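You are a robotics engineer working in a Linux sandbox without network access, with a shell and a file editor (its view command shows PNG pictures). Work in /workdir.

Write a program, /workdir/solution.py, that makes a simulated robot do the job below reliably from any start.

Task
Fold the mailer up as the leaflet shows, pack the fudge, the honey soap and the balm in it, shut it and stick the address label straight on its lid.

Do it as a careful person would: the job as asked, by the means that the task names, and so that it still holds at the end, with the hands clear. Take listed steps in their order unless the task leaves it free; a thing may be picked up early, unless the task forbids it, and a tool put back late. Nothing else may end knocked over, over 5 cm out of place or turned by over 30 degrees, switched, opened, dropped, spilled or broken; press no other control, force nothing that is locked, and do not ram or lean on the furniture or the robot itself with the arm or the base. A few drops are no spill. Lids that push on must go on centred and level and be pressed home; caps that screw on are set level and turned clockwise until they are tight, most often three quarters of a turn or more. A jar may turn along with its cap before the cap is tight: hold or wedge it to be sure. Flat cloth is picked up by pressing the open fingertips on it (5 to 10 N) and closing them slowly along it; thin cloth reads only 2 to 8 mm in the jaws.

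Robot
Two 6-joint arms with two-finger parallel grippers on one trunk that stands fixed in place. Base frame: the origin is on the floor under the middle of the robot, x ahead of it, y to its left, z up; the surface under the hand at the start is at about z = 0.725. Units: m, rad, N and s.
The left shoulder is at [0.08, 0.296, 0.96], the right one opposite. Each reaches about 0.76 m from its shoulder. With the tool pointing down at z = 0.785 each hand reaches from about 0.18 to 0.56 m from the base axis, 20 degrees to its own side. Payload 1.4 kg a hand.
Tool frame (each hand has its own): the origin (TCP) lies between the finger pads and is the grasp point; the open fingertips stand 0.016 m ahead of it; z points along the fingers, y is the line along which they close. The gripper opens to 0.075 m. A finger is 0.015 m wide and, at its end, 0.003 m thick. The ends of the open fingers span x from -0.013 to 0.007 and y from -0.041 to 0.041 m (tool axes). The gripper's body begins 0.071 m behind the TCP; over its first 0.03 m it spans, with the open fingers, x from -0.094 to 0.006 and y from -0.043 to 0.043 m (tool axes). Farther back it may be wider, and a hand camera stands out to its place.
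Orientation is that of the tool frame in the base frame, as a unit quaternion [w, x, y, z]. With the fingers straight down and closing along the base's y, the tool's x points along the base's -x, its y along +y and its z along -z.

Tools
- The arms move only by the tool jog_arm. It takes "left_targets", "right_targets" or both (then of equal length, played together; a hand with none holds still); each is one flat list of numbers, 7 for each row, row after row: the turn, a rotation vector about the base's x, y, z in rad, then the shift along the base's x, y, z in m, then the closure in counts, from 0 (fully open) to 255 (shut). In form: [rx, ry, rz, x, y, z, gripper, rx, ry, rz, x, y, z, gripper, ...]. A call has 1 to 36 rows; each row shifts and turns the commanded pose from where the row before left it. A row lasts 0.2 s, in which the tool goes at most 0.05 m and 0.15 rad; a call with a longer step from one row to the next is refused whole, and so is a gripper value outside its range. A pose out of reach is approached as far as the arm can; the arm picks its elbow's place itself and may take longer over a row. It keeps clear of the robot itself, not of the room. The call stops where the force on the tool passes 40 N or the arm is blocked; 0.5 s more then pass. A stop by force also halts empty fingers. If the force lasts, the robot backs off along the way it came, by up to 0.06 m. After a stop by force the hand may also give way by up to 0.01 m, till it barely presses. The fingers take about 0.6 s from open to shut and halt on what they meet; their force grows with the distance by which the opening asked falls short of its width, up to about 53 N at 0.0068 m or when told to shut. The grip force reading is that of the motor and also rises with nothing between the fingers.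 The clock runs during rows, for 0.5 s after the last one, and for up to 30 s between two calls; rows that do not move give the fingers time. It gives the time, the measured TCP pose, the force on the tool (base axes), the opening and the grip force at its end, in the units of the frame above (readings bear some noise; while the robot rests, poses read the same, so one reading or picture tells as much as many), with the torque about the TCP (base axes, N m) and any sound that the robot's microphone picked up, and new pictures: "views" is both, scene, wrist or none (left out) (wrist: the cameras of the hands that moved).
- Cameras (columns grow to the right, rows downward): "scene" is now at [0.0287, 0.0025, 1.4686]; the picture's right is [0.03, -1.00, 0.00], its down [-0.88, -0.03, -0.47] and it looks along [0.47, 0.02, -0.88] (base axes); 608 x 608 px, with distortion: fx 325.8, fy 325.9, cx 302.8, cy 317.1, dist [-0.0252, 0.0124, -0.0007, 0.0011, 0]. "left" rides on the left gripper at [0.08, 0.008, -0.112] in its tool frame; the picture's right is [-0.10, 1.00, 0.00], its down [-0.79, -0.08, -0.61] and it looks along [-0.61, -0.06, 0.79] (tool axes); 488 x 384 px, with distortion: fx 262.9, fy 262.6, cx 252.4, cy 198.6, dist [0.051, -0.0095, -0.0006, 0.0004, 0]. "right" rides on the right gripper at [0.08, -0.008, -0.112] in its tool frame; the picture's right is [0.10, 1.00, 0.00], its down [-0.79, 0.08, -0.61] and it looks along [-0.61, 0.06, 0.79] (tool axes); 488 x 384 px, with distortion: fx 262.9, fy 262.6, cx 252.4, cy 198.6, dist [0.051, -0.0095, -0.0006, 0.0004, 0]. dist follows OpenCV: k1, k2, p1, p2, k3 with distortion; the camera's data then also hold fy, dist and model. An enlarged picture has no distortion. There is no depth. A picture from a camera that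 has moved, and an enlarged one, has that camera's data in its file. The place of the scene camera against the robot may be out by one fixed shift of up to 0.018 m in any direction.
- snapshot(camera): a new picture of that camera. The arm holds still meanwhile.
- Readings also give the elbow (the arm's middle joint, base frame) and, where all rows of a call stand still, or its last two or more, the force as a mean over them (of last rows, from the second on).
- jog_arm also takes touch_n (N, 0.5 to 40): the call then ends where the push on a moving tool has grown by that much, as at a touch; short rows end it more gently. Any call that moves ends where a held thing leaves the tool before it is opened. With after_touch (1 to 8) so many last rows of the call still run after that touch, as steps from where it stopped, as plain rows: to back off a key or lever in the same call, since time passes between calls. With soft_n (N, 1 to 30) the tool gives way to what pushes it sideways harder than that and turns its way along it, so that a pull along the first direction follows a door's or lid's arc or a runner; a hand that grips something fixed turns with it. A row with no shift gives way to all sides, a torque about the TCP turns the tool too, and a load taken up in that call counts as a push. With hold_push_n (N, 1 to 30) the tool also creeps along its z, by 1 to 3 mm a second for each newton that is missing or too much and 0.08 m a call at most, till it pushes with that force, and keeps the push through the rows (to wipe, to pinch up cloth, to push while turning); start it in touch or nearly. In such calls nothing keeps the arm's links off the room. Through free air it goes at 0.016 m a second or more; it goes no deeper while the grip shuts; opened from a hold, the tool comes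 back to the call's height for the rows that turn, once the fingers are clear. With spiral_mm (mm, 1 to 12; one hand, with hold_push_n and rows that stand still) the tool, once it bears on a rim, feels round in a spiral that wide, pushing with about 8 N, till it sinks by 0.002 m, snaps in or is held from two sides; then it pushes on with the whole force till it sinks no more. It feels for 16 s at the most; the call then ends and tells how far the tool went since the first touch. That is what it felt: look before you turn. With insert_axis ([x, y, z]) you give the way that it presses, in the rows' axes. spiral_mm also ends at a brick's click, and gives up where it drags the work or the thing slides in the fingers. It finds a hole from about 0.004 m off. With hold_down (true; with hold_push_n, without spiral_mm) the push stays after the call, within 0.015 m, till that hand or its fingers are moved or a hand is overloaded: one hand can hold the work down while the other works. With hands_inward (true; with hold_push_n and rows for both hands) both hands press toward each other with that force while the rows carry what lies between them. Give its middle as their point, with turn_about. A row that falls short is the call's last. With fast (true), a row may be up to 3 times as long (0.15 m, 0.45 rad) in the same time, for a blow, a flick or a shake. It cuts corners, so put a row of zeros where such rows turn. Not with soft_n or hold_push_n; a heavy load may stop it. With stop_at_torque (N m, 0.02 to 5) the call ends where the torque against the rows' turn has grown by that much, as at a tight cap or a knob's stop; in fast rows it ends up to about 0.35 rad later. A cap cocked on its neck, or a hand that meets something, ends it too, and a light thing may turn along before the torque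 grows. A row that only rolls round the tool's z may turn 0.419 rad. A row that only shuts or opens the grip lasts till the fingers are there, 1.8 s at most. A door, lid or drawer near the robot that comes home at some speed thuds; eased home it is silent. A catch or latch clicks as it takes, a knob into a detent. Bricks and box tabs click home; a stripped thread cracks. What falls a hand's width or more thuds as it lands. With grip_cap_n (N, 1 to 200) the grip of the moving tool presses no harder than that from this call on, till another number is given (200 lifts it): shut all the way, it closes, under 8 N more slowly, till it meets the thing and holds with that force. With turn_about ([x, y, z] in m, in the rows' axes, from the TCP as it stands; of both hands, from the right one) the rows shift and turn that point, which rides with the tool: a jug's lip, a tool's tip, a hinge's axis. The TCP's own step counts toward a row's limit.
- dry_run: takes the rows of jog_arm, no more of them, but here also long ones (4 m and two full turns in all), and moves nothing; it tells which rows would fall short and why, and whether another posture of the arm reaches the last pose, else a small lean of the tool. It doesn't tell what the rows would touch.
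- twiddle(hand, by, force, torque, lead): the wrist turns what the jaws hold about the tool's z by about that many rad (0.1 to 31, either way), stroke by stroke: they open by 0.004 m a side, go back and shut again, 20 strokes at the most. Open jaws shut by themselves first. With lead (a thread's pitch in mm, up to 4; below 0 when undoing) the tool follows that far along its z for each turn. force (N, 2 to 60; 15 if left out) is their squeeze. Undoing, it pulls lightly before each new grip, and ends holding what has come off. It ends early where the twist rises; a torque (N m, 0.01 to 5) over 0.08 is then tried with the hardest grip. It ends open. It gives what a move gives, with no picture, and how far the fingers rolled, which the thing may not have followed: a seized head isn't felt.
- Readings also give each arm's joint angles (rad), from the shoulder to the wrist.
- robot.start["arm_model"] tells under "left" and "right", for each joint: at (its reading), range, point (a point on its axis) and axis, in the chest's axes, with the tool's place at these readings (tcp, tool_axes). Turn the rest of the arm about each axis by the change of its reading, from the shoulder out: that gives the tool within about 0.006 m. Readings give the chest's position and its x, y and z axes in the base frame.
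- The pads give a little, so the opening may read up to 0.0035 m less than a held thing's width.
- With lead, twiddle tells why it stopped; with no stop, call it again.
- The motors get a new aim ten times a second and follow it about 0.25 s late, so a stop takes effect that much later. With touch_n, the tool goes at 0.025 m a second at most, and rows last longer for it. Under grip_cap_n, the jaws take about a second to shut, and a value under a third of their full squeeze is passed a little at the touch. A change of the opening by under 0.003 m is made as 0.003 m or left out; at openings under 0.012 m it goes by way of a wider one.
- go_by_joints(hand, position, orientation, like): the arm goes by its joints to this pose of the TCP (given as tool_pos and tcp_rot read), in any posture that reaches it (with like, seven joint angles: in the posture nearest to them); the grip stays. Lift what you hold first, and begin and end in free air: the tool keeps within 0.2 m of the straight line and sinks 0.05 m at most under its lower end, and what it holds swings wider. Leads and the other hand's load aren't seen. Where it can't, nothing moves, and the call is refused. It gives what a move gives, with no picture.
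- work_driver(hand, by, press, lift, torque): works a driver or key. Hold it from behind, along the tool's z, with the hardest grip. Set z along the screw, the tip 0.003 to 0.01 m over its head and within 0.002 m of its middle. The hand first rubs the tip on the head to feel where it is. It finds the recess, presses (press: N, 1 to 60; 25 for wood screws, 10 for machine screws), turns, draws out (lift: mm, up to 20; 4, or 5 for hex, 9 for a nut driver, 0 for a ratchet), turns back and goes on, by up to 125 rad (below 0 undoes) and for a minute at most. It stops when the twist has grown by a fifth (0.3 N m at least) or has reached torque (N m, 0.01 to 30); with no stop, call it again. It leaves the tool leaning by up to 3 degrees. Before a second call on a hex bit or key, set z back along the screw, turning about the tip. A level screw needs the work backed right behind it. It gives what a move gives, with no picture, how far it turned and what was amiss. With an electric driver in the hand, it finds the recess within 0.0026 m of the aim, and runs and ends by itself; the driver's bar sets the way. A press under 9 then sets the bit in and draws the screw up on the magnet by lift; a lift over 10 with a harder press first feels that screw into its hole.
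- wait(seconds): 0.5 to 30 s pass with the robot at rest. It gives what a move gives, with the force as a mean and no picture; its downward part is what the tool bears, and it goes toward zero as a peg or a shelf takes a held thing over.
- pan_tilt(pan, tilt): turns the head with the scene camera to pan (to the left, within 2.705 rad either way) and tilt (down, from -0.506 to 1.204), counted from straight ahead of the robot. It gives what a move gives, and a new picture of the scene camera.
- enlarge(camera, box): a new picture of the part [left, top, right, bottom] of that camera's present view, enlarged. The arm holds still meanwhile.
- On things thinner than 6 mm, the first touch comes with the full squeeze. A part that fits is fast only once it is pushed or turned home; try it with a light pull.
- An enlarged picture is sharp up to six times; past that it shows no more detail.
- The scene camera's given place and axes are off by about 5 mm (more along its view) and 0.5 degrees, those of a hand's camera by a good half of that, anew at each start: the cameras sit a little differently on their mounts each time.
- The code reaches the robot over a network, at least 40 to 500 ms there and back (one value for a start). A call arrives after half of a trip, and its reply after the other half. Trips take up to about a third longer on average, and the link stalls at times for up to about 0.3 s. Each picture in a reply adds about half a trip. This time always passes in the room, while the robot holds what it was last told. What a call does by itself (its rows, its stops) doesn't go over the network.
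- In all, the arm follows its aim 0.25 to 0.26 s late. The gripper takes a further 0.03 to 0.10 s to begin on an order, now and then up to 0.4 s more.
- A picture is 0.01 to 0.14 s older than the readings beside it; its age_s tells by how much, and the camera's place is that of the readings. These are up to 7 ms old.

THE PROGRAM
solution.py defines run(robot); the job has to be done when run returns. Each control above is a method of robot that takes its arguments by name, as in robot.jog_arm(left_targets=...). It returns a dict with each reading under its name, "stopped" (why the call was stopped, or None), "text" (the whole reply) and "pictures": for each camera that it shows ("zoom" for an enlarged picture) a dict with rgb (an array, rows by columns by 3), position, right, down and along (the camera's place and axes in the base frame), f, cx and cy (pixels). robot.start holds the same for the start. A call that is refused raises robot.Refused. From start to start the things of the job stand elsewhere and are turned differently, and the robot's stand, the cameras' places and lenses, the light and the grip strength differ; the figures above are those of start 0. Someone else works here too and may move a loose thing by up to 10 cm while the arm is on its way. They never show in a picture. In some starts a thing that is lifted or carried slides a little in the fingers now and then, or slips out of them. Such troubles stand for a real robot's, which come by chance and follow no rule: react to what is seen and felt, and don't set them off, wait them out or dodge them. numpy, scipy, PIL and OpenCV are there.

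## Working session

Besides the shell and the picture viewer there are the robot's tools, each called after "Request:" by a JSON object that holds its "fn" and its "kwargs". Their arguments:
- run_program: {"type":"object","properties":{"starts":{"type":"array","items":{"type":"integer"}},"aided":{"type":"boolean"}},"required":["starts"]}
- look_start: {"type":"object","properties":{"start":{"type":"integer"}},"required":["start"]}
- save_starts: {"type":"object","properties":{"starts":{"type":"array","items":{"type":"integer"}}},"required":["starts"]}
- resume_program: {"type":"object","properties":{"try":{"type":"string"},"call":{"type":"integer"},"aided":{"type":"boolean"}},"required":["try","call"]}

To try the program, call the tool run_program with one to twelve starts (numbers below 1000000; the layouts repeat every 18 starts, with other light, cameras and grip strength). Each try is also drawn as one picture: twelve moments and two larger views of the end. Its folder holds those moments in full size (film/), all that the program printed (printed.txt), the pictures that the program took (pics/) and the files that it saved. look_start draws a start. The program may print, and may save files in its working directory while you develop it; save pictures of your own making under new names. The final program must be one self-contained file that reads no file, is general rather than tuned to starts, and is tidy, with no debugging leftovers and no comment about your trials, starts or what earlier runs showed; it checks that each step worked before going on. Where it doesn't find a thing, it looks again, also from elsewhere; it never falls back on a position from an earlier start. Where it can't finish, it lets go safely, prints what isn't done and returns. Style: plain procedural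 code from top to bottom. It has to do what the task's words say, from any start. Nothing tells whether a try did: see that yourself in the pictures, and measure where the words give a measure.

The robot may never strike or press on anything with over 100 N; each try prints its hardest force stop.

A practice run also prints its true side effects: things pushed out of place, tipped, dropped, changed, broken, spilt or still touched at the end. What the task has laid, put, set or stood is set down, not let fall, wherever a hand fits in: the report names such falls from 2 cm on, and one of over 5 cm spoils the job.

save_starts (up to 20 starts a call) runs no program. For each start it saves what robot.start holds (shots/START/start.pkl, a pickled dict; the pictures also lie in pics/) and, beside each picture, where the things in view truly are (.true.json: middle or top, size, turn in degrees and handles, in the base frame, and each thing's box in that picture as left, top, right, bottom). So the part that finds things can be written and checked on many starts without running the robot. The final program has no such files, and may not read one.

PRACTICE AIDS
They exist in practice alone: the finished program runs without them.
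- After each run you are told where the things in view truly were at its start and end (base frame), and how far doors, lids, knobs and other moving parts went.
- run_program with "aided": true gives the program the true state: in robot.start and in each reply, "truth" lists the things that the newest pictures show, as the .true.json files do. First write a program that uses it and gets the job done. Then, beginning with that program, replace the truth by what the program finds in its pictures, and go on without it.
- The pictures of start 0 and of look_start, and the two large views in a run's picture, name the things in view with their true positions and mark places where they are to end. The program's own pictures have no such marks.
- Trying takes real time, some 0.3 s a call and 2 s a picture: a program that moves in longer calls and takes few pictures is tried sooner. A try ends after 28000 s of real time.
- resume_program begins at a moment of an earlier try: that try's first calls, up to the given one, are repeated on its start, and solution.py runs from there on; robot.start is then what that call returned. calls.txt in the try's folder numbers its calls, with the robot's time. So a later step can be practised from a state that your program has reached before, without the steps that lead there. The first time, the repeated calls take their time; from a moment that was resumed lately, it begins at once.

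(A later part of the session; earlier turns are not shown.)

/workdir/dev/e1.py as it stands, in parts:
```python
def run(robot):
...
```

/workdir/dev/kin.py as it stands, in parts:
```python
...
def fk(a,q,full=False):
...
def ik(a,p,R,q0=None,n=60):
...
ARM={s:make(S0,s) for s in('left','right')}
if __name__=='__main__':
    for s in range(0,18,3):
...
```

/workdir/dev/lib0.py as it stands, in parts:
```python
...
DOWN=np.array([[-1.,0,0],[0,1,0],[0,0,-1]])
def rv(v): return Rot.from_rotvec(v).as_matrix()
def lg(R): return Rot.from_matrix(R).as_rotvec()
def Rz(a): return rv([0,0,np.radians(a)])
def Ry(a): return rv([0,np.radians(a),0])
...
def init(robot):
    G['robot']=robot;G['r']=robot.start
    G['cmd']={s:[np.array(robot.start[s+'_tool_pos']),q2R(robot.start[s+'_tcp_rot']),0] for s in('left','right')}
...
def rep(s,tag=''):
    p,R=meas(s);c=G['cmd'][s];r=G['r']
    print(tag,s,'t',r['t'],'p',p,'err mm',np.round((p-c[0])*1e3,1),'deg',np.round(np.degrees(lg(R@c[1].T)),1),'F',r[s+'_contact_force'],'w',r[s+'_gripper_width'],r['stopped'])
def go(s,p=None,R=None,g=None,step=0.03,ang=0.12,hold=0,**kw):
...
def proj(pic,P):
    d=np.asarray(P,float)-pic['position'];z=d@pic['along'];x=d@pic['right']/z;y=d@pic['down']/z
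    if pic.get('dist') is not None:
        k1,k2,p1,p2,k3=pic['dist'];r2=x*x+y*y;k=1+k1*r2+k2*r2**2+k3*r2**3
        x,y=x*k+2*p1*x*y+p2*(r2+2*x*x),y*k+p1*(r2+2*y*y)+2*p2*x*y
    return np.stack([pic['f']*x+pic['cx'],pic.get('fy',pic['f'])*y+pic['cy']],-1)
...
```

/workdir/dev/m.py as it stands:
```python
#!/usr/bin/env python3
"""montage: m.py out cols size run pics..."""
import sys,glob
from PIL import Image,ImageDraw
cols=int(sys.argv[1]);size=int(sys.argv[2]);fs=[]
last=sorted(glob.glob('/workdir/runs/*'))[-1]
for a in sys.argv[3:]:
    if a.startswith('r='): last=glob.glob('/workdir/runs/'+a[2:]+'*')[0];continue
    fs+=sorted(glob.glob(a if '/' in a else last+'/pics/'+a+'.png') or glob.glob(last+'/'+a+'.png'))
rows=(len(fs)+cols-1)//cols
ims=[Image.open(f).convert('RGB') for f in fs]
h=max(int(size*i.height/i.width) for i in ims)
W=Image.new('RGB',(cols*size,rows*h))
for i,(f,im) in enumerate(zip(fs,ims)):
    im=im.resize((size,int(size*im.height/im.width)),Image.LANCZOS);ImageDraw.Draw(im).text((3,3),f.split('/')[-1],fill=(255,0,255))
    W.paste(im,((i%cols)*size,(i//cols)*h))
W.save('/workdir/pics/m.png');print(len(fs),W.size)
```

View /workdir/pics/m.png

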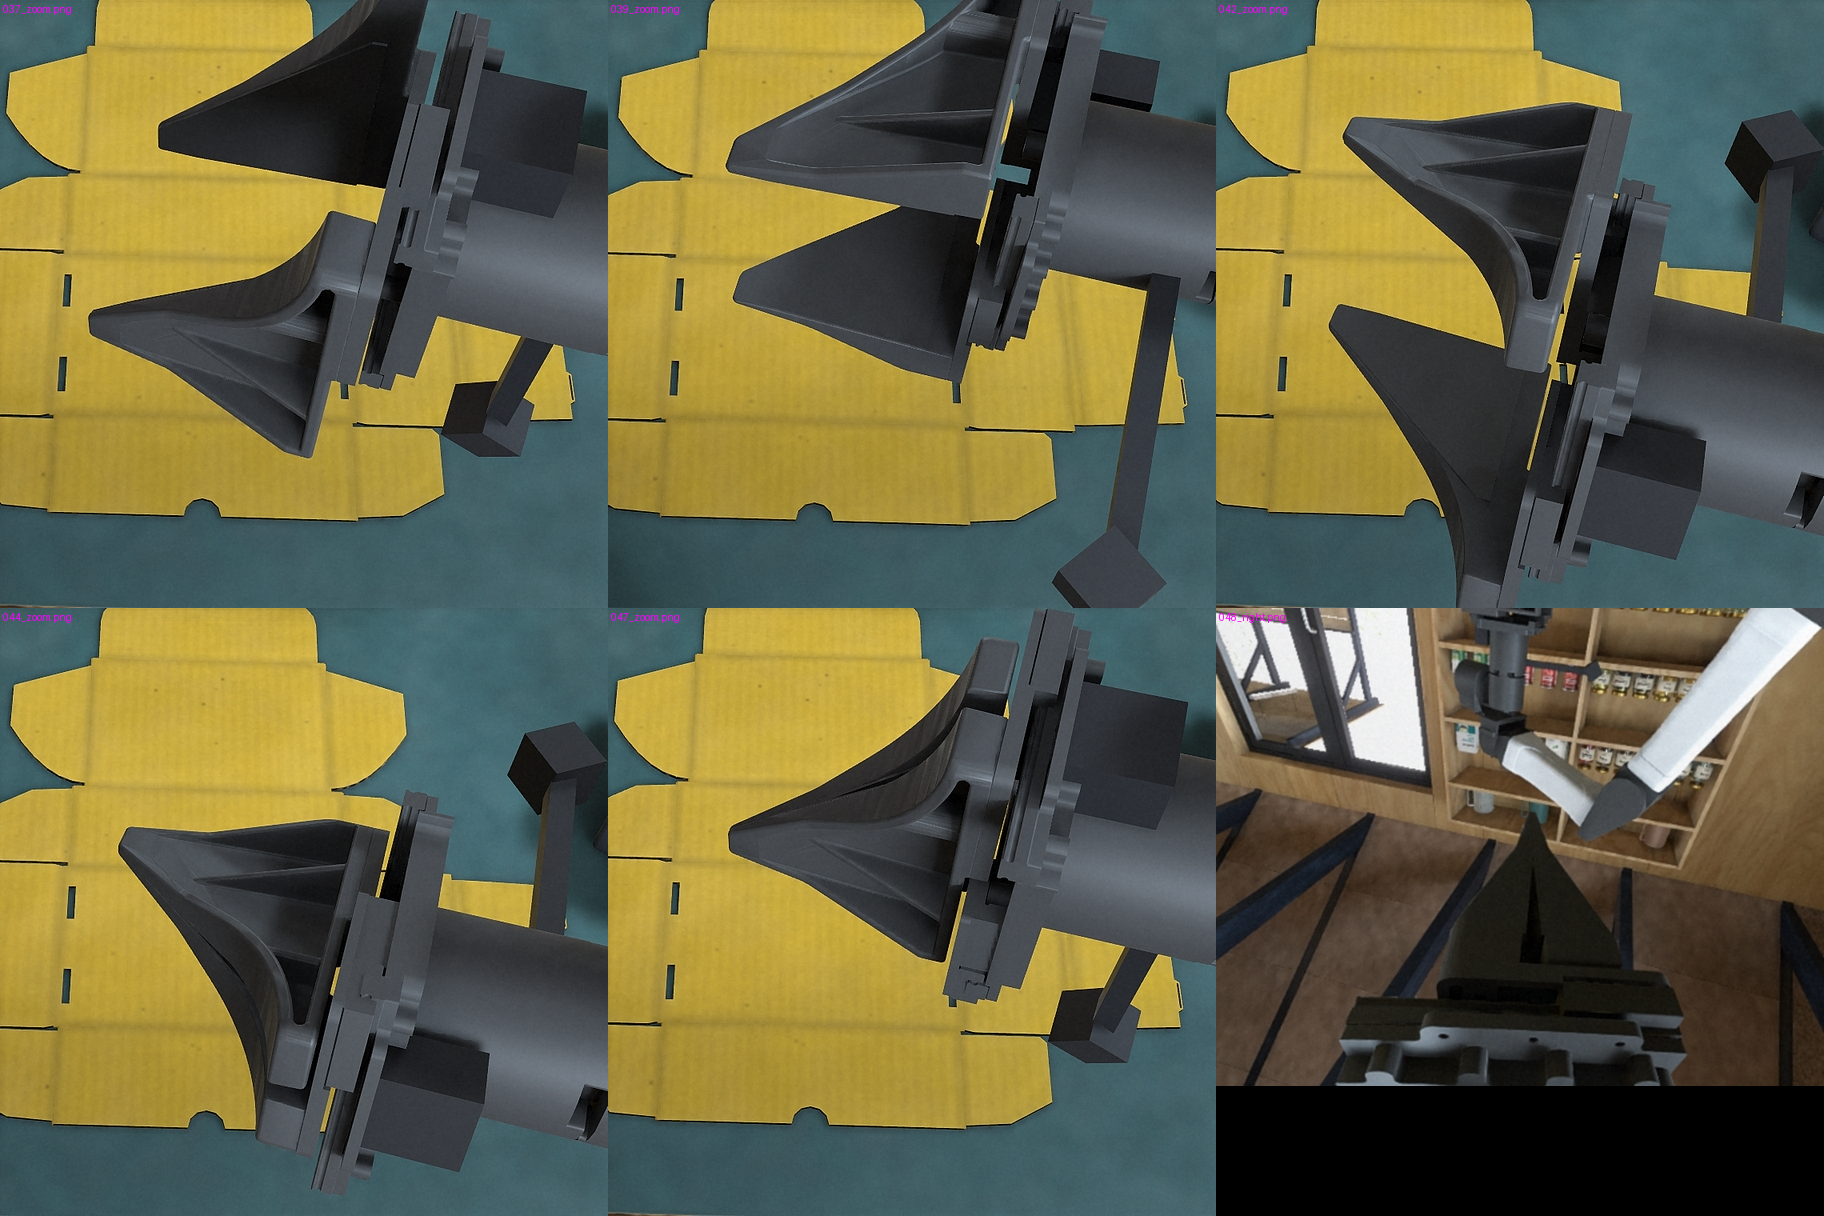

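```bash
cd /workdir
cat > dev/geo1.py <<'EOF'
import json,numpy as np,collections
D=collections.defaultdict(list)
for s in range(18):
    T={}
    for c in ['scene','left','right']:
        for t in json.load(open(f'shots/{s}/pics/000_{c}.true.json'))['things']: T[t['name']]=t
    m=T['mailer'];c=np.array(m['centre'])
    # refine yaw
    a=np.radians(m['yaw']+90)
    R=np.array([[np.cos(a),-np.sin(a),0],[np.sin(a),np.cos(a),0],[0,0,1]])
    for n,t in T.items():
        if 'pivot' in t:
            for k in('centre','pivot'):
                p=R.T@(np.array(t[k])-c)
                if 'right' in n: p[1]*=-1
                D[n.replace('left ','').replace('right ',''),k].append(p)
            D[n.replace('left ','').replace('right ',''),'so'].append(t['shut_open']+[0])
for k,v in sorted(D.items()): print(k,len(v),np.round(np.mean(v,0)*(1e3 if k[1]!='so' else 1),2))
EOF
python3 dev/geo1.py
cat > dev/rect.py <<'EOF'
import json,numpy as np,cv2,sys
sys.path.insert(0,'dev')
from lib0 import *
def load(f):
    p={k:(np.array(v) if isinstance(v,list) else v) for k,v in json.load(open(f[:-4]+'.json')).items()};p['rgb']=np.array(Image.open(f).convert('RGB'));return p
if __name__=='__main__':
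    p=load('runs/002_start0/pics/007_zoom.png')
    s=0.0003
    us=np.arange(0.31,-0.14,-s);vs=np.arange(0.25,-0.25,-s)
    U,V=np.meshgrid(us,vs,indexing='ij')
    P=np.stack([0.406+U,-0.031+V,0*U+0.728],-1)
    out=None
    for f in('007','008','009'):
        p=load(f'runs/002_start0/pics/{f}_zoom.png')
        uv=proj(p,P).astype(np.float32)
        im=cv2.remap(p['rgb'],uv[...,0],uv[...,1],cv2.INTER_CUBIC)
        ok=(uv>1).all(-1)&(uv<606).all(-1)
        if out is None: out=im
        else: out[ok]=im[ok]
    out=np.clip(out*1.4,0,255).astype(np.uint8)
    for k in range(-14,32):
        r=int((0.31-k*0.01)/s);cv2.line(out,(0,r),(15,r),(255,255,255));cv2.putText(out,str(k*10),(18,r+4),0,0.35,(255,255,255))
    for k in range(-25,25):
        c=int((0.25-k*0.01)/s);cv2.line(out,(c,0),(c,15),(255,255,255));cv2.putText(out,str(k*10),(c-10,26),0,0.33,(255,255,255))
    Image.fromarray(out).save('pics/rect.png')
EOF
python3 dev/rect.py
```

```text
('mailer back ear', 'centre') 21 [8.6600e+01 1.1493e+02 5.0000e-02]
('mailer back ear', 'pivot') 21 [8.875e+01 8.985e+01 5.000e-02]
('mailer back ear', 'so') 21 [90.  0.  0.]
('mailer back wall', 'centre') 16 [88.08  0.14  0.  ]
('mailer back wall', 'pivot') 16 [5.649e+01 2.000e-02 0.000e+00]
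('mailer back wall', 'so') 16 [90.  0.  0.]
('mailer front ear', 'centre') 27 [-8.6500e+01  1.1498e+02  7.0000e-02]
('mailer front ear', 'pivot') 27 [-88.69  89.82   0.  ]
('mailer front ear', 'so') 27 [90.  0.  0.]
('mailer front wall', 'centre') 17 [-87.49   0.27   0.  ]
('mailer front wall', 'pivot') 17 [-56.5    0.14   0.  ]
('mailer front wall', 'so') 17 [90.  0.  0.]
('mailer inner wall', 'centre') 26 [-6.0000e-02  1.9409e+02  4.0000e-02]
('mailer inner wall', 'pivot') 26 [-3.0000e-02  1.6306e+02  4.0000e-02]
('mailer inner wall', 'so') 26 [90.  0.  0.]
('mailer lid', 'centre') 5 [ 1.7438e+02 -1.2000e-01  2.0000e-01]
('mailer lid', 'pivot') 5 [119.06  -0.21   0.2 ]
('mailer lid', 'so') 5 [90.  0.  0.]
('mailer lid wing', 'centre') 12 [1.7476e+02 1.0534e+02 8.0000e-02]
('mailer lid wing', 'pivot') 12 [1.7283e+02 8.2130e+01 8.0000e-02]
('mailer lid wing', 'so') 12 [90.  0.  0.]
('mailer outer wall', 'centre') 29 [9.00e-02 1.25e+02 3.00e-02]
('mailer outer wall', 'pivot') 29 [-1.000e-02  9.336e+01  0.000e+00]
('mailer outer wall', 'so') 29 [90.  0.  0.]
('mailer tuck flap', 'centre') 1 [256.76   1.3    0.  ]
('mailer tuck flap', 'pivot') 1 [228.6    0.87   0.  ]
('mailer tuck flap', 'so') 1 [90.  0.  0.]
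('mailer wall top', 'centre') 25 [-9.0000e-02  1.5982e+02  4.0000e-02]
('mailer wall top', 'pivot') 25 [-7.0000e-02  1.5628e+02  4.0000e-02]
('mailer wall top', 'so') 25 [90.  0.  0.]
```

View /workdir/pics/rect.png

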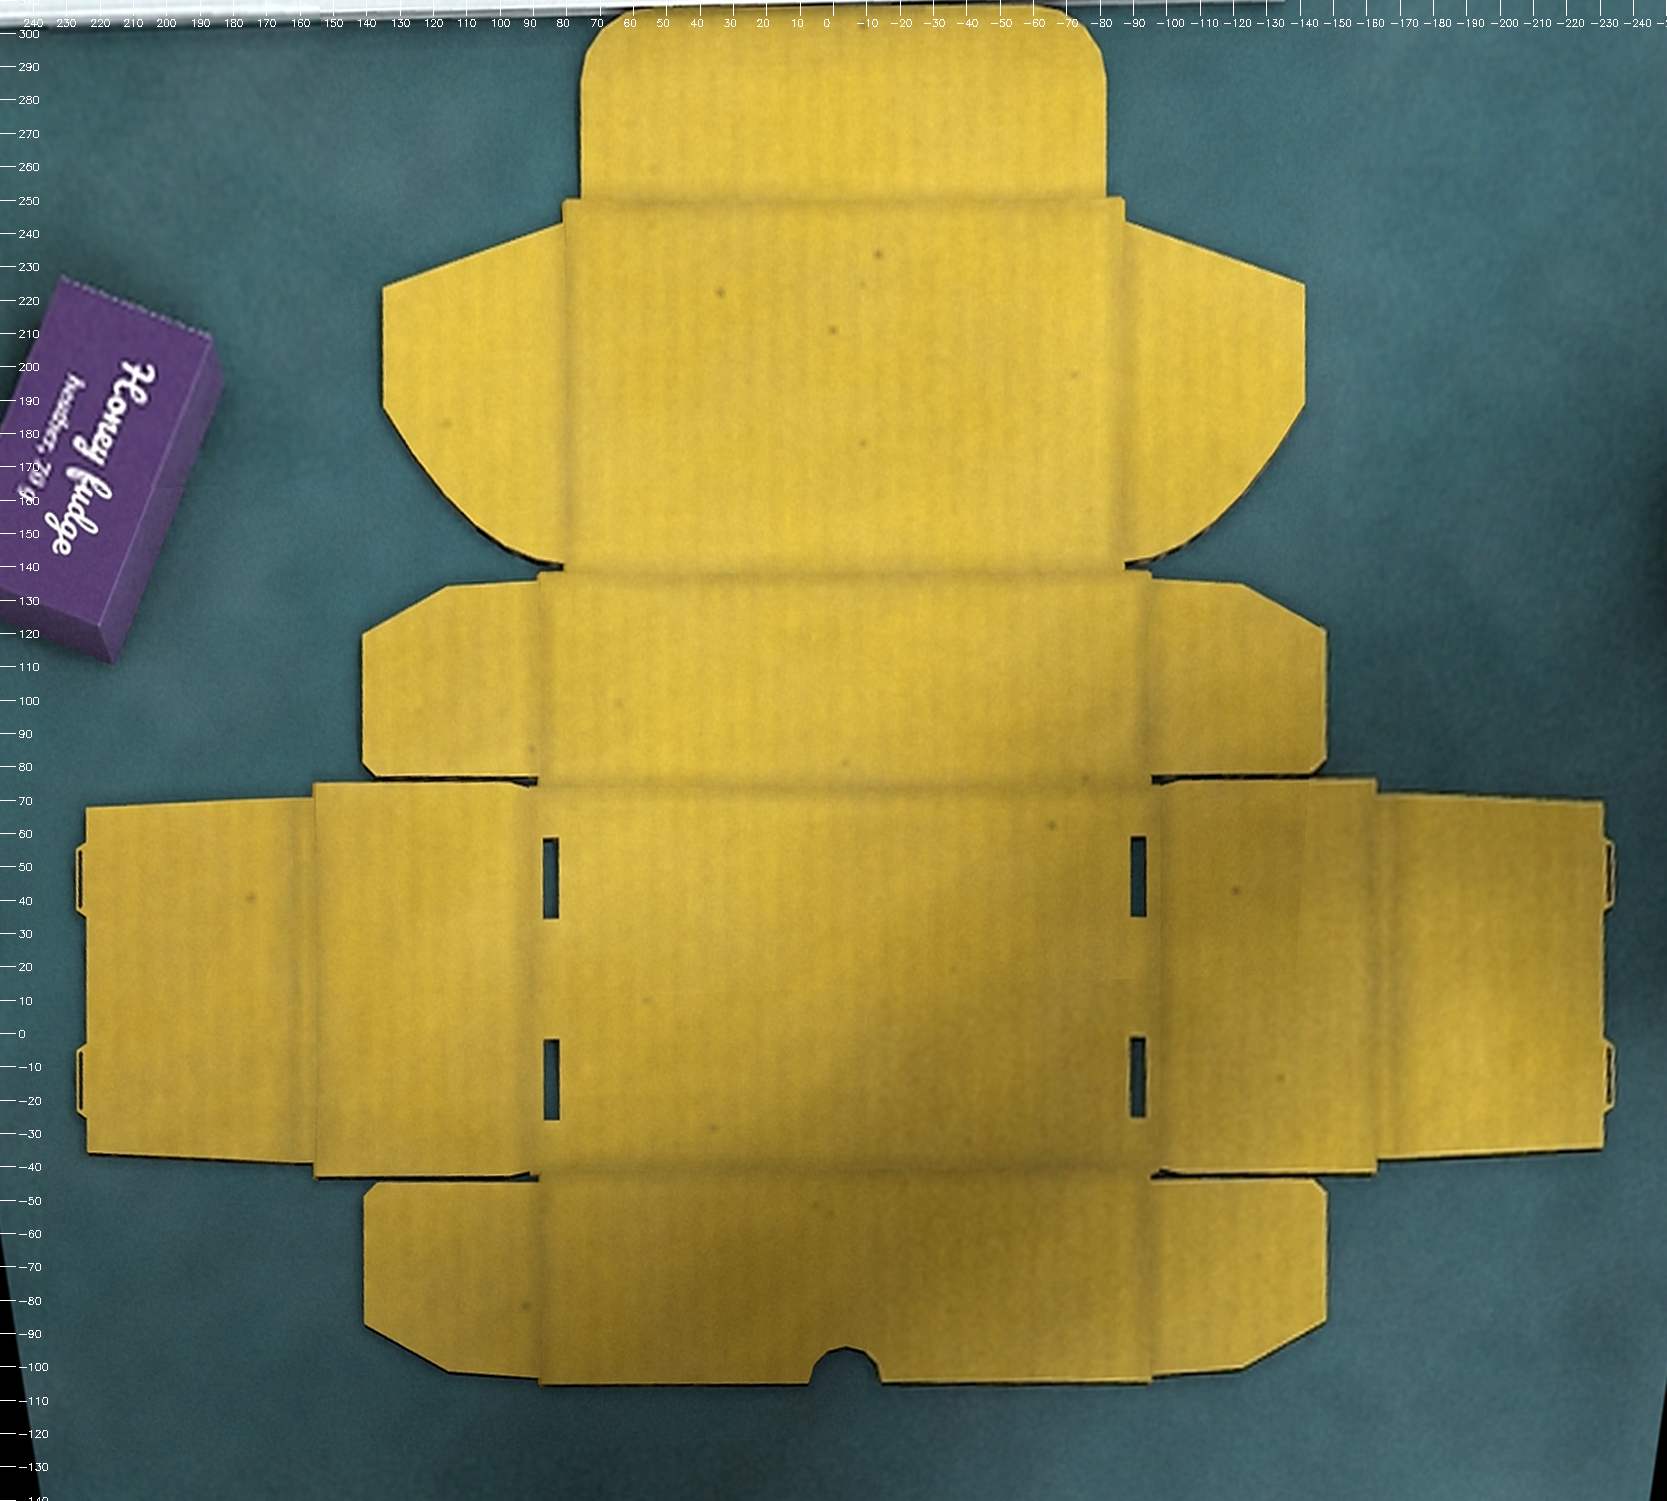

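```bash
cd /workdir
cat > dev/genposes.py <<'EOF'
import sys;sys.path.insert(0,'dev')
from kin import *
from lib0 import Rz,Ry,Rx,DOWN
rng=np.random.default_rng(1)
out={}
for side,sg in(('left',1),('right',-1)):
    L=[];a=ARM[side]
    while len(L)<24:
        yaw=rng.uniform(-150,150);td=rng.uniform(0,360);tilt=rng.uniform(0,65)
        R=Rz(td)@Ry(tilt)@Rz(-td)@Rz(yaw)@DOWN
        al=R@np.array([-0.61,0,0.79])
        if al[2]>-0.6:continue
        tgt=np.array([0.42+rng.uniform(-.06,.06),-0.03+rng.uniform(-.1,.1),0.728])
        cam=tgt-al*rng.uniform(0.22,0.34)
        p=cam-R@np.array([0.08,0,-0.112])
        if p[2]<0.8 or p[0]>0.52 or p[0]<0.22 or sg*p[1]<-0.15:continue
        q,e1,e2=ik(a,p,R)
        if e1>1e-3 or e2>1e-2 or (q-a['rng'][:,0]).min()<0.1 or (a['rng'][:,1]-q).min()<0.1:continue
        P=fk(a,q,True)[3]
        if P[3:,0].max()>0.58 or P[3:,2].min()<0.87:continue
        L.append(q)
    # order greedily
    cur=a['at'];O=[]
    while L:
        i=int(np.argmin([np.linalg.norm(q-cur) for q in L]));cur=L.pop(i);O.append(cur)
    rows=[]
    cur=None
    for q in O:
        p,R=fk(a,q);rows.append([round(float(x),4) for x in list(p)+list(Rot.from_matrix(R).as_rotvec())])
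    out[side]=rows
open('dev/poses.py','w').write('POSES='+repr(out)+'\n')
EOF
python3 dev/genposes.py
cat > dev/e2.py <<'EOF'
def run(robot):
    init(robot)
    log=[]
    park={'left':[0.33,0.47,0.97],'right':[0.33,-0.47,0.97]}
    for s in park: go(s,park[s],g=255)
    log.append(('scene',robot.enlarge(camera='scene',box=[200,190,440,430])))
    for s in('left','right'):
        for P in POSES[s]:
            go(s,P[:3],rv(P[3:]),step=0.045,ang=0.14,hold=1)
            r=robot.snapshot(camera=s)
            log.append((s,r))
        go(s,park[s],DOWN);rep(s)
    pickle.dump((robot.start,log),open('log.pkl','wb'))
EOF
cat dev/lib0.py dev/poses.py dev/e2.py > solution.py
```

```text
(no output)
```

Request:
{"fn": "run_program", "kwargs": {"starts": [0,18]}}

```text
start 0: the program ran to its end; ended at 111 s after 101 calls; force stops 0; side effects: none; picture: runs/004_start0/film.png
truly, at the start (base frame, m): mailer middle [0.406, -0.031, 0.726], turned -90.0 degrees; fudge middle [0.55, 0.192, 0.734], turned 158.0 degrees; mailer inside top [0.41, -0.031, 0.728], turned -90.0 degrees; honey soap middle [0.38, 0.367, 0.734], turned -55.0 degrees; balm middle [0.502, 0.295, 0.734], turned 175.0 degrees; address label middle [0.464, -0.336, 0.8], turned -123.0 degrees; mailer left inner wall middle [0.405, 0.164, 0.726], turned to 0.0 degrees (shut 90.0, open 0.0); mailer left wall top middle [0.405, 0.129, 0.726], turned to 0.0 degrees (shut 90.0, open 0.0); mailer left outer wall middle [0.406, 0.094, 0.726], turned to -0.0 degrees (shut 90.0, open 0.0); label feeder middle [0.498, -0.358, 0.762], turned -123.0 degrees; mailer left front ear middle [0.319, 0.084, 0.726], turned to -0.0 degrees (shut 90.0, open 0.0); mailer left back ear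 middle [0.492, 0.085, 0.726], turned to 0.0 degrees (shut 90.0, open 0.0); mailer left lid wing middle [0.58, 0.075, 0.726], turned to 0.0 degrees (shut 90.0, open 0.0); mailer front wall middle [0.318, -0.031, 0.726], turned to 0.0 degrees (shut 90.0, open 0.0); mailer right inner wall middle [0.406, -0.225, 0.726], turned to 0.0 degrees (shut 90.0, open 0.0); mailer back wall middle [0.494, -0.03, 0.726], turned to -0.0 degrees (shut 90.0, open 0.0)
truly, at the end (base frame, m): mailer middle [0.406, -0.031, 0.726], turned -90.0 degrees; fudge middle [0.55, 0.192, 0.734], turned 158.0 degrees; mailer inside top [0.41, -0.031, 0.728], turned -90.0 degrees; honey soap middle [0.38, 0.367, 0.734], turned -55.0 degrees; balm middle [0.502, 0.295, 0.734], turned 175.0 degrees; address label middle [0.464, -0.336, 0.8], turned -123.0 degrees; label feeder middle [0.498, -0.358, 0.762], turned -123.0 degrees; mailer right inner wall middle [0.406, -0.225, 0.726], turned to 0.0 degrees (shut 90.0, open 0.0); mailer right wall top middle [0.406, -0.19, 0.726], turned to 0.0 degrees (shut 90.0, open 0.0); mailer left inner wall middle [0.405, 0.164, 0.726], turned to 0.0 degrees (shut 90.0, open 0.0); mailer right outer wall middle [0.406, -0.156, 0.726], turned to -0.0 degrees (shut 90.0, open 0.0); mailer right front ear middle [0.319, -0.146, 0.726], turned to -0.0 degrees (shut 90.0, open 0.0); mailer left wall top middle [0.405, 0.129, 0.726], turned to 0.0 degrees (shut 90.0, open 0.0); mailer right back ear middle [0.493, -0.145, 0.726], turned to 0.0 degrees (shut 90.0, open 0.0); mailer left outer wall middle [0.406, 0.094, 0.726], turned to -0.0 degrees (shut 90.0, open 0.0); mailer left front ear middle [0.319, 0.084, 0.726], turned to -0.0 degrees (shut 90.0, open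 0.0)
truly, parts that move: mailer left inner wall turns from 90 (shut) to 0 (open) degrees: 0 at the start, 0 to 0 on the way, 0 at the end; mailer left wall top turns from 90 (shut) to 0 (open) degrees: 0 at the start, 0 to 0 on the way, 0 at the end; mailer left outer wall turns from 90 (shut) to 0 (open) degrees: -0 at the start, -0 to -0 on the way, -0 at the end; mailer left front ear turns from 90 (shut) to 0 (open) degrees: -0 at the start, -0 to -0 on the way, -0 at the end; mailer left back ear turns from 90 (shut) to 0 (open) degrees: 0 at the start, 0 to 0 on the way, 0 at the end; mailer left lid wing turns from 90 (shut) to 0 (open) degrees: 0 at the start, 0 to 0 on the way, 0 at the end; mailer front wall turns from 90 (shut) to 0 (open) degrees: 0 at the start, 0 to 0 on the way, 0 at the end; mailer right inner wall turns from 90 (shut) to 0 (open) degrees: 0 at the start, 0 to 0 on the way, 0 at the end
 left t 56.2 p [0.3306 0.4694 0.9675] err mm [ 0.6 -0.6 -2.5] deg [0.  0.  0.2] F [3.7, 1.6, 0.7] w 0.0 None
 right t 110.6 p [ 0.3304 -0.4686  0.9685] err mm [ 0.4  1.4 -1.5] deg [ 0.1 -0.1 -0.2] F [-5.3, 1.9, -1.6] w 0.0 None

start 18: the program ran to its end; ended at 113 s after 101 calls; force stops 0; side effects: none; picture: runs/004_start18/film.png
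truly, at the start (base frame, m): mailer middle [0.406, -0.03, 0.726], turned -90.0 degrees; fudge middle [0.55, 0.192, 0.734], turned 158.0 degrees; mailer inside top [0.41, -0.03, 0.728], turned -90.0 degrees; honey soap middle [0.38, 0.367, 0.734], turned -55.0 degrees; balm middle [0.502, 0.295, 0.734], turned 175.0 degrees; address label middle [0.464, -0.336, 0.8], turned -123.0 degrees; mailer right front ear middle [0.319, -0.146, 0.726], turned to -0.0 degrees (shut 90.0, open 0.0); mailer front wall middle [0.318, -0.031, 0.726], turned to 0.0 degrees (shut 90.0, open 0.0); mailer right outer wall middle [0.406, -0.155, 0.726], turned to -0.0 degrees (shut 90.0, open 0.0); mailer right wall top middle [0.406, -0.19, 0.726], turned to 0.0 degrees (shut 90.0, open 0.0); mailer right inner wall middle [0.406, -0.225, 0.726], turned to 0.0 degrees (shut 90.0, open 0.0); mailer right back ear middle [0.493, -0.145, 0.726], turned to 0.0 degrees (shut 90.0, open 0.0); mailer left front ear middle [0.319, 0.084, 0.726], turned to -0.0 degrees (shut 90.0, open 0.0); mailer back wall middle [0.494, -0.03, 0.726], turned to -0.0 degrees (shut 90.0, open 0.0); mailer left outer wall middle [0.405, 0.095, 0.726], turned to -0.0 degrees (shut 90.0, open 0.0); mailer left wall top middle [0.405, 0.129, 0.726], turned to 0.0 degrees (shut 90.0, open 0.0)
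truly, at the end (base frame, m): mailer middle [0.406, -0.03, 0.726], turned -90.0 degrees; fudge middle [0.55, 0.192, 0.734], turned 158.0 degrees; mailer inside top [0.41, -0.03, 0.728], turned -90.0 degrees; honey soap middle [0.38, 0.367, 0.734], turned -55.0 degrees; balm middle [0.502, 0.295, 0.734], turned 175.0 degrees; address label middle [0.464, -0.336, 0.8], turned -123.0 degrees; label feeder middle [0.498, -0.358, 0.762], turned -123.0 degrees; mailer right inner wall middle [0.406, -0.225, 0.726], turned to 0.0 degrees (shut 90.0, open 0.0); mailer right wall top middle [0.406, -0.19, 0.726], turned to 0.0 degrees (shut 90.0, open 0.0); mailer left inner wall middle [0.405, 0.164, 0.726], turned to 0.0 degrees (shut 90.0, open 0.0); mailer right outer wall middle [0.406, -0.155, 0.726], turned to -0.0 degrees (shut 90.0, open 0.0); mailer right front ear middle [0.319, -0.146, 0.726], turned to -0.0 degrees (shut 90.0, open 0.0); mailer left wall top middle [0.405, 0.129, 0.726], turned to 0.0 degrees (shut 90.0, open 0.0); mailer right back ear middle [0.493, -0.145, 0.726], turned to 0.0 degrees (shut 90.0, open 0.0); mailer left outer wall middle [0.405, 0.095, 0.726], turned to -0.0 degrees (shut 90.0, open 0.0); mailer left front ear middle [0.319, 0.084, 0.726], turned to -0.0 degrees (shut 90.0, open 0.0)
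truly, parts that move: mailer right front ear turns from 90 (shut) to 0 (open) degrees: -0 at the start, -0 to -0 on the way, -0 at the end; mailer front wall turns from 90 (shut) to 0 (open) degrees: 0 at the start, 0 to 0 on the way, 0 at the end; mailer right outer wall turns from 90 (shut) to 0 (open) degrees: -0 at the start, -0 to -0 on the way, -0 at the end; mailer right wall top turns from 90 (shut) to 0 (open) degrees: 0 at the start, 0 to 0 on the way, 0 at the end; mailer right inner wall turns from 90 (shut) to 0 (open) degrees: 0 at the start, 0 to 0 on the way, 0 at the end; mailer right back ear turns from 90 (shut) to 0 (open) degrees: 0 at the start, 0 to 0 on the way, 0 at the end; mailer left front ear turns from 90 (shut) to 0 (open) degrees: -0 at the start, -0 to -0 on the way, -0 at the end; mailer back wall turns from 90 (shut) to 0 (open) degrees: -0 at the start, -0 to -0 on the way, -0 at the end
 left t 58.3 p [0.3296 0.4671 0.9673] err mm [-0.4 -2.9 -2.7] deg [-0.2 -0.1  0.3] F [-1.1, -1.0, -1.7] w 0.0 None
 right t 113.3 p [ 0.3325 -0.469   0.9677] err mm [ 2.5  1.  -2.3] deg [ 0.1 -0.1 -0.5] F [3.5, -1.9, 0.7] w 0.0 None
```

```bash
cd /workdir; ls runs/*_start18/; dev/m.py 8 230 '*_left' '*_right'
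```

```text
calls.txt
film
film.png
log.pkl
pics
printed.txt
solution.py
50 (1840, 1260)
```

View /workdir/pics/m.png

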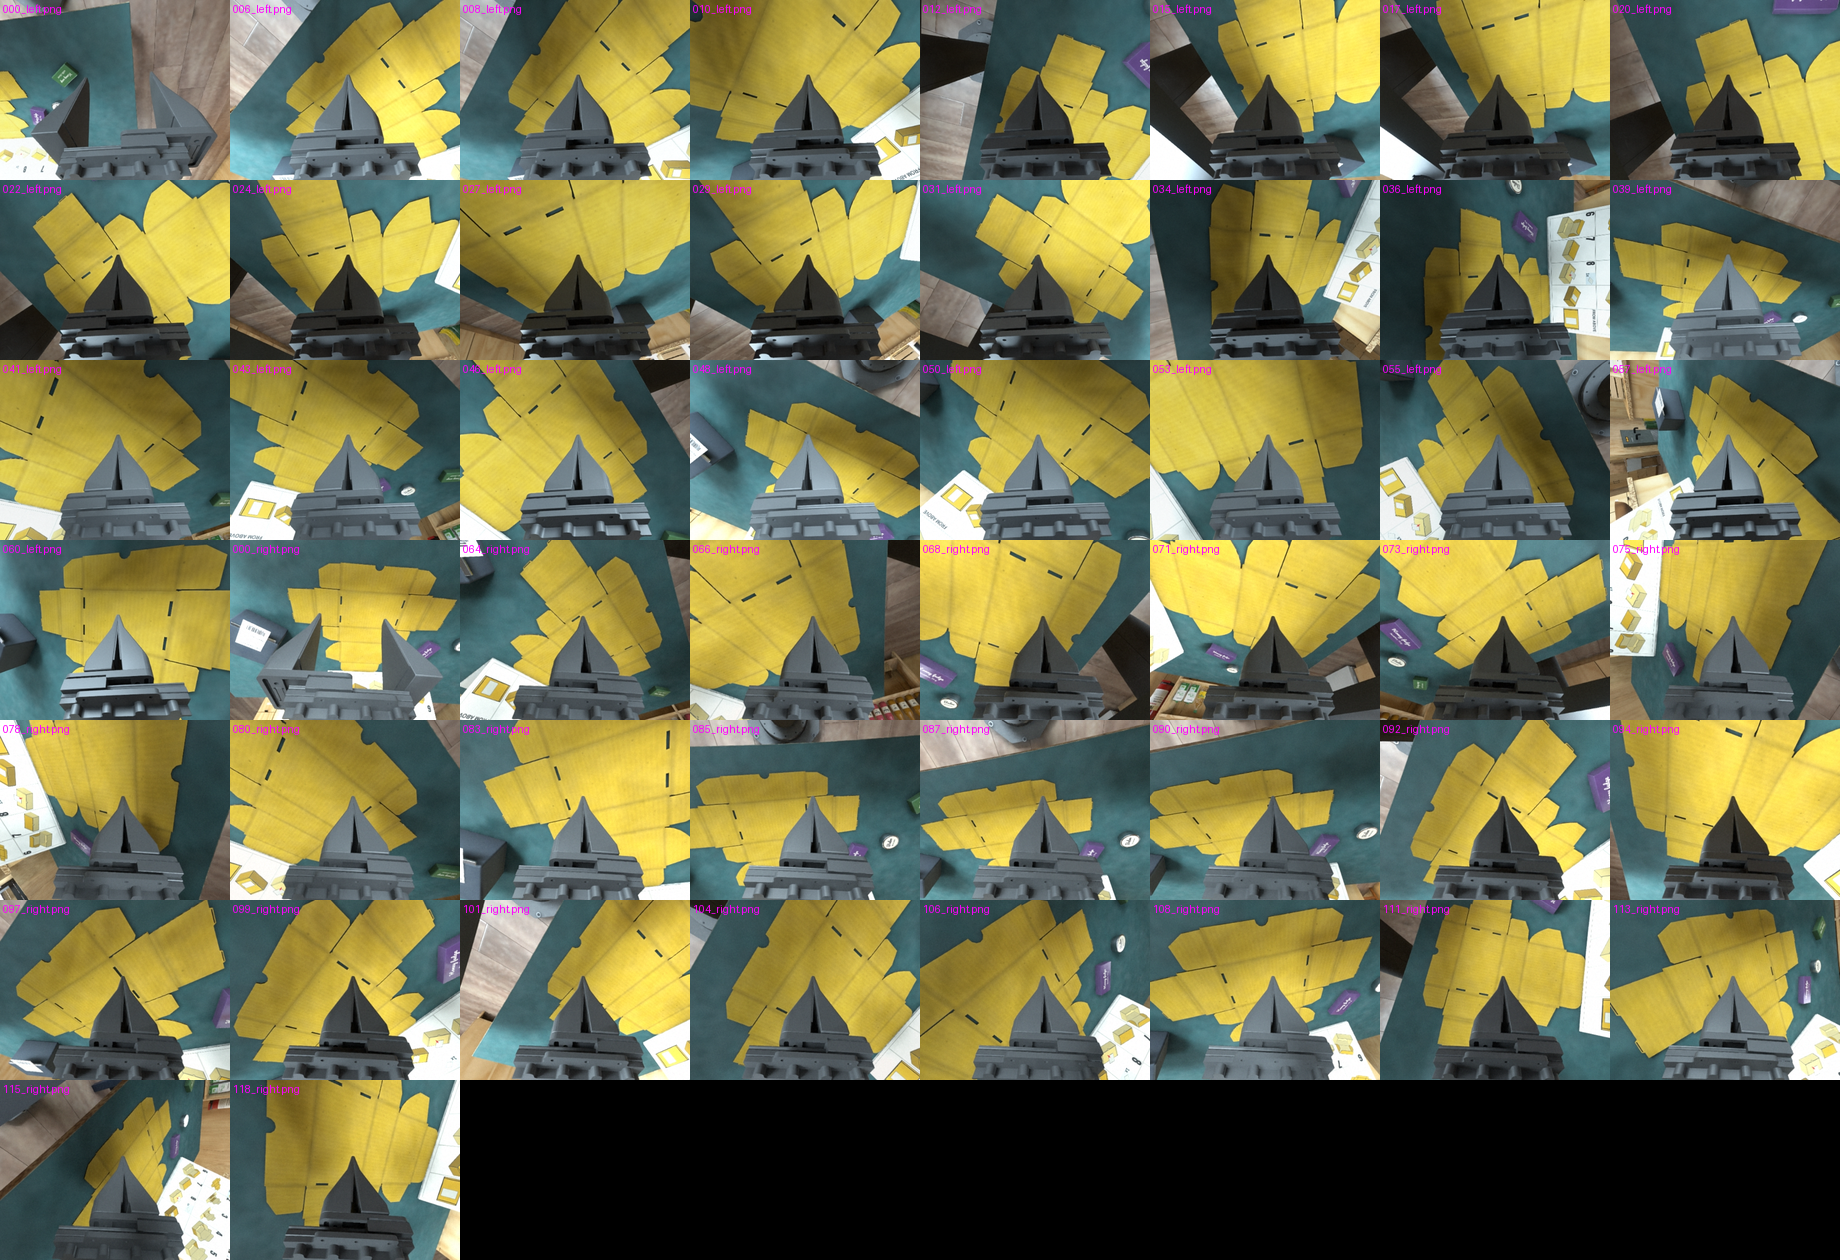

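```bash
cd /workdir; cat > dev/vis0.py <<'EOF'
import sys;sys.path.insert(0,'/workdir/dev')
from lib0 import *
from scipy.ndimage import map_coordinates
# half outline (u,v) mm, going from front notch round the left side to the tuck flap; None breaks
HALF=[[(-118.5,10.5),(-118.5,90.3)],[(-117.3,90.3),(-115.5,117.8),(-101.8,142.2),(-63.6,142.2),(-59.8,138.6)],
 [(-58.0,145),(-58.0,157)],[(-53.9,158),(-50.9,224.1),(-42,224.1)],[(-18,224.1),(18,224.1)],[(42,224.1),(50.9,224.1),(53.9,158)],[(58.0,157),(58.0,145)],
 [(59.8,138.6),(63.6,142.2),(101.8,142.2),(115.5,117.8),(117.0,95)],
 [(126.8,99.2),(134,109.6),(144,119),(156,127.8),(169,136.5),(204,136.5),(223,83.6),(230,83.6)],[(231,77.7),(266,77.7),(275,75.3),(283,68),(286,60),(286,0)]]
SLOT=[[(18,84.8),(41.7,84.8),(41.7,89.5),(18,89.5),(18,84.8)][::1],[(-41.7,84.8),(-18,84.8),(-18,89.5),(-41.7,89.5),(-41.7,84.8)]]
def outline(step=3.0,lines=None):
    P=[];N=[];I=[];k=0
    for L in (HALF+SLOT if lines is None else lines):
        for a,b in zip(L[:-1],L[1:]):
            a=np.array(a,float);b=np.array(b,float);l=np.linalg.norm(b-a);t=(b-a)/l;n=np.array([-t[1],t[0]])
            m=max(1,int(l/step))
            for sg in(1,-1):
                for s in (np.arange(m)+0.5)/m:
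                    p=a+(b-a)*s;P.append([p[0],sg*p[1],3.0]);N.append([n[0],sg*n[1],0]);I.append(k)
            k+=1
    return np.array(P)/1e3,np.array(N),np.array(I)
OP,ON,OI=outline()
def cam_of(pic):
    R=np.stack([pic['right'],pic['down'],pic['along']],1)
    return Rot.from_matrix(R).as_matrix(),np.array(pic['position'])
def pix(pic,C):
    x=C[...,0]/C[...,2];y=C[...,1]/C[...,2]
    if pic.get('dist') is not None:
        k1,k2,p1,p2,k3=pic['dist'];r2=x*x+y*y;k=1+k1*r2+k2*r2**2+k3*r2**3
        x,y=x*k+2*p1*x*y+p2*(r2+2*x*x),y*k+p1*(r2+2*y*y)+2*p2*x*y
    return np.stack([pic['f']*x+pic['cx'],pic.get('fy',pic['f'])*y+pic['cy']],-1)
def free_mask(pic,side):
    h,w=pic['rgb'].shape[:2];m=np.ones((h,w),np.uint8)
    if side in('left','right'):
        poly=np.array([(243,150),(215,200),(170,250),(165,280),(95,290),(95,384),(440,384),(440,290),(340,275),(330,240),(285,195),(260,150)])
        cv2.fillPoly(m,[poly],0)
    return m
def fit(pic,R,t,free,ranges=(40,30,20,12,8,5,3,3,3),P=OP,N=ON,off=0.0):
    """R,t: blank->camera"""
    rgb=pic['rgb'].astype(np.float32);e=rgb[...,0]-rgb[...,2]
    yel=(np.minimum(rgb[...,0],rgb[...,1])-rgb[...,2])/(rgb.sum(-1)+20)
    h,w=e.shape
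    for it,rg in enumerate(ranges):
        C=P@R.T+t;u=pix(pic,C)+off
        T=np.cross(N,[0,0,1]);tu=pix(pic,(P+T*1e-3)@R.T+t)+off-u;tu/=np.linalg.norm(tu,axis=1)[:,None]
        n=np.stack([-tu[:,1],tu[:,0]],1);nu=pix(pic,(P+N*1e-3)@R.T+t)+off-u;n*=np.sign((n*nu).sum(1))[:,None]
        s=np.arange(-rg-2,rg+2.01,0.5)
        X=u[:,None]+n[:,None]*s[None,:,None];xy=[X[...,1],X[...,0]]
        E=map_coordinates(e,xy,order=1);Y=map_coordinates(yel,xy,order=1);F=map_coordinates(free,xy,order=0)
        F=F*((X[...,0]>2)&(X[...,0]<w-3)&(X[...,1]>2)&(X[...,1]<h-3))
        g=(E[:,2:-6]-E[:,6:-2])*(Y[:,:-8]>0.15)*(Y[:,8:]<0.1)*F[:,:-8]*F[:,8:];s2=s[4:-4]
        sc=np.minimum(g,60)*np.exp(-0.5*(s2/rg)**2) if rg>6 else g
        j=sc.argmax(1);ar=np.arange(len(j));ok=(g[ar,j]>20)&(C[:,2]>0.03)&(j>0)&(j<len(s2)-1)
        gg=E[:,2:-6]-E[:,6:-2];jj=np.clip(j,1,len(s2)-2);a,b,c=gg[ar,jj-1],gg[ar,jj],gg[ar,jj+1]
        d=s2[jj]+0.5*np.clip(0.5*(a-c)/np.minimum(a-2*b+c,-1e-3),-1,1)
        if ok.sum()<30:return None
        tgt=u+n*d[:,None]
        for k in range(3):
            C=P@R.T+t;u=pix(pic,C)+off;r=((tgt-u)*n).sum(1);J=[]
            for i in range(6):
                dd=np.zeros(6);dd[i]=1e-5
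                J.append(((pix(pic,C+np.cross(dd[:3],C)+dd[3:])+off-u)*n).sum(1)/1e-5)
            J=np.array(J).T;W=ok/(1+(r/max(0.5,rg/4 if rg>3 else 0))**2)
            H=J.T@(J*W[:,None]);lam=np.diag([1,1,1,30,30,30.])*(rg**2*3e3 if rg>6 else 1)
            x=np.linalg.solve(H+lam,J.T@(W*r));dR=rv(x[:3]);R=dR@R;t=dR@t+x[3:]
    return dict(R=R,t=t,r=r,ok=ok,H=H,u=u,n=n,tgt=tgt,mmpp=1e-3/np.abs((nu*n).sum(1)))
def draw(pic,f):
    im=pic['rgb'].copy()
    for p,o in zip(f['u'],f['ok']):
        if abs(p).max()<2000:cv2.circle(im,(int(round(p[0])),int(round(p[1]))),1,(255,0,0) if o else (0,0,255),-1)
    return im
EOF
cat > dev/cal1.py <<'EOF'
from vis0 import *
import glob
res=[];ims=[];seg={}
for run,ctr in(('004_start0',[0.406,-0.0306,0.725]),('004_start18',[0.406,-0.0304,0.725])):
    st,log=pickle.load(open(f'runs/{run}/log.pkl','rb'))
    for s,r in log:
        pic=list(r['pictures'].values())[0]
        Rc,pc=cam_of(pic);R0=Rc.T;t0=Rc.T@(ctr-pc)
        f=fit(pic,R0,t0,free_mask(pic,s))
        if f is None: print('fail');continue
        Rt=f['R'].T;pt=ctr-Rt@f['t']
        inl=f['ok']&(abs(f['r'])<1)
        if run[-1]=='0':print(s,f['ok'].sum(),inl.sum(),round(f['r'][inl].std(),2),'dpos',np.round((pt-pc)*1e3,1),'drot',np.round(np.degrees(lg(Rt@Rc.T)),2))
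        res.append(dict(run=run,side=s,r={k:v for k,v in r.items() if k!='pictures'},R=Rt,p=pt,Rc=Rc,pc=pc,H=f['H'],n=inl.sum(),nok=f['ok'].sum(),ctr=ctr))
        if inl.sum()>0.8*f['ok'].sum():
          for i in np.where(f['ok']&(abs(f['r'])<2))[0]: seg.setdefault(OI[i],[]).append(f['r'][i]*f['mmpp'][i]*1e3)
        ims.append(draw(pic,f))
pickle.dump(res,open('dev/cal1.pkl','wb'))
print({int(k):round(float(np.median(v)),2) for k,v in sorted(seg.items())})
W=np.vstack([np.hstack(ims[1+4*i:5+4*i]) for i in range(3)]);Image.fromarray(W).save('pics/m.png')
EOF
cd /workdir; PYTHONPATH=dev python3 dev/cal1.py
```

```text
Traceback (most recent call last):
  File "/workdir/dev/cal1.py", line 1, in <module>
    from vis0 import *
  File "/workdir/dev/vis0.py", line 2, in <module>
    from lib0 import *
  File "/workdir/dev/lib0.py", line 1, in <module>
    import numpy as np, cv2, pickle
ModuleNotFoundError: No module named 'cv2'
```

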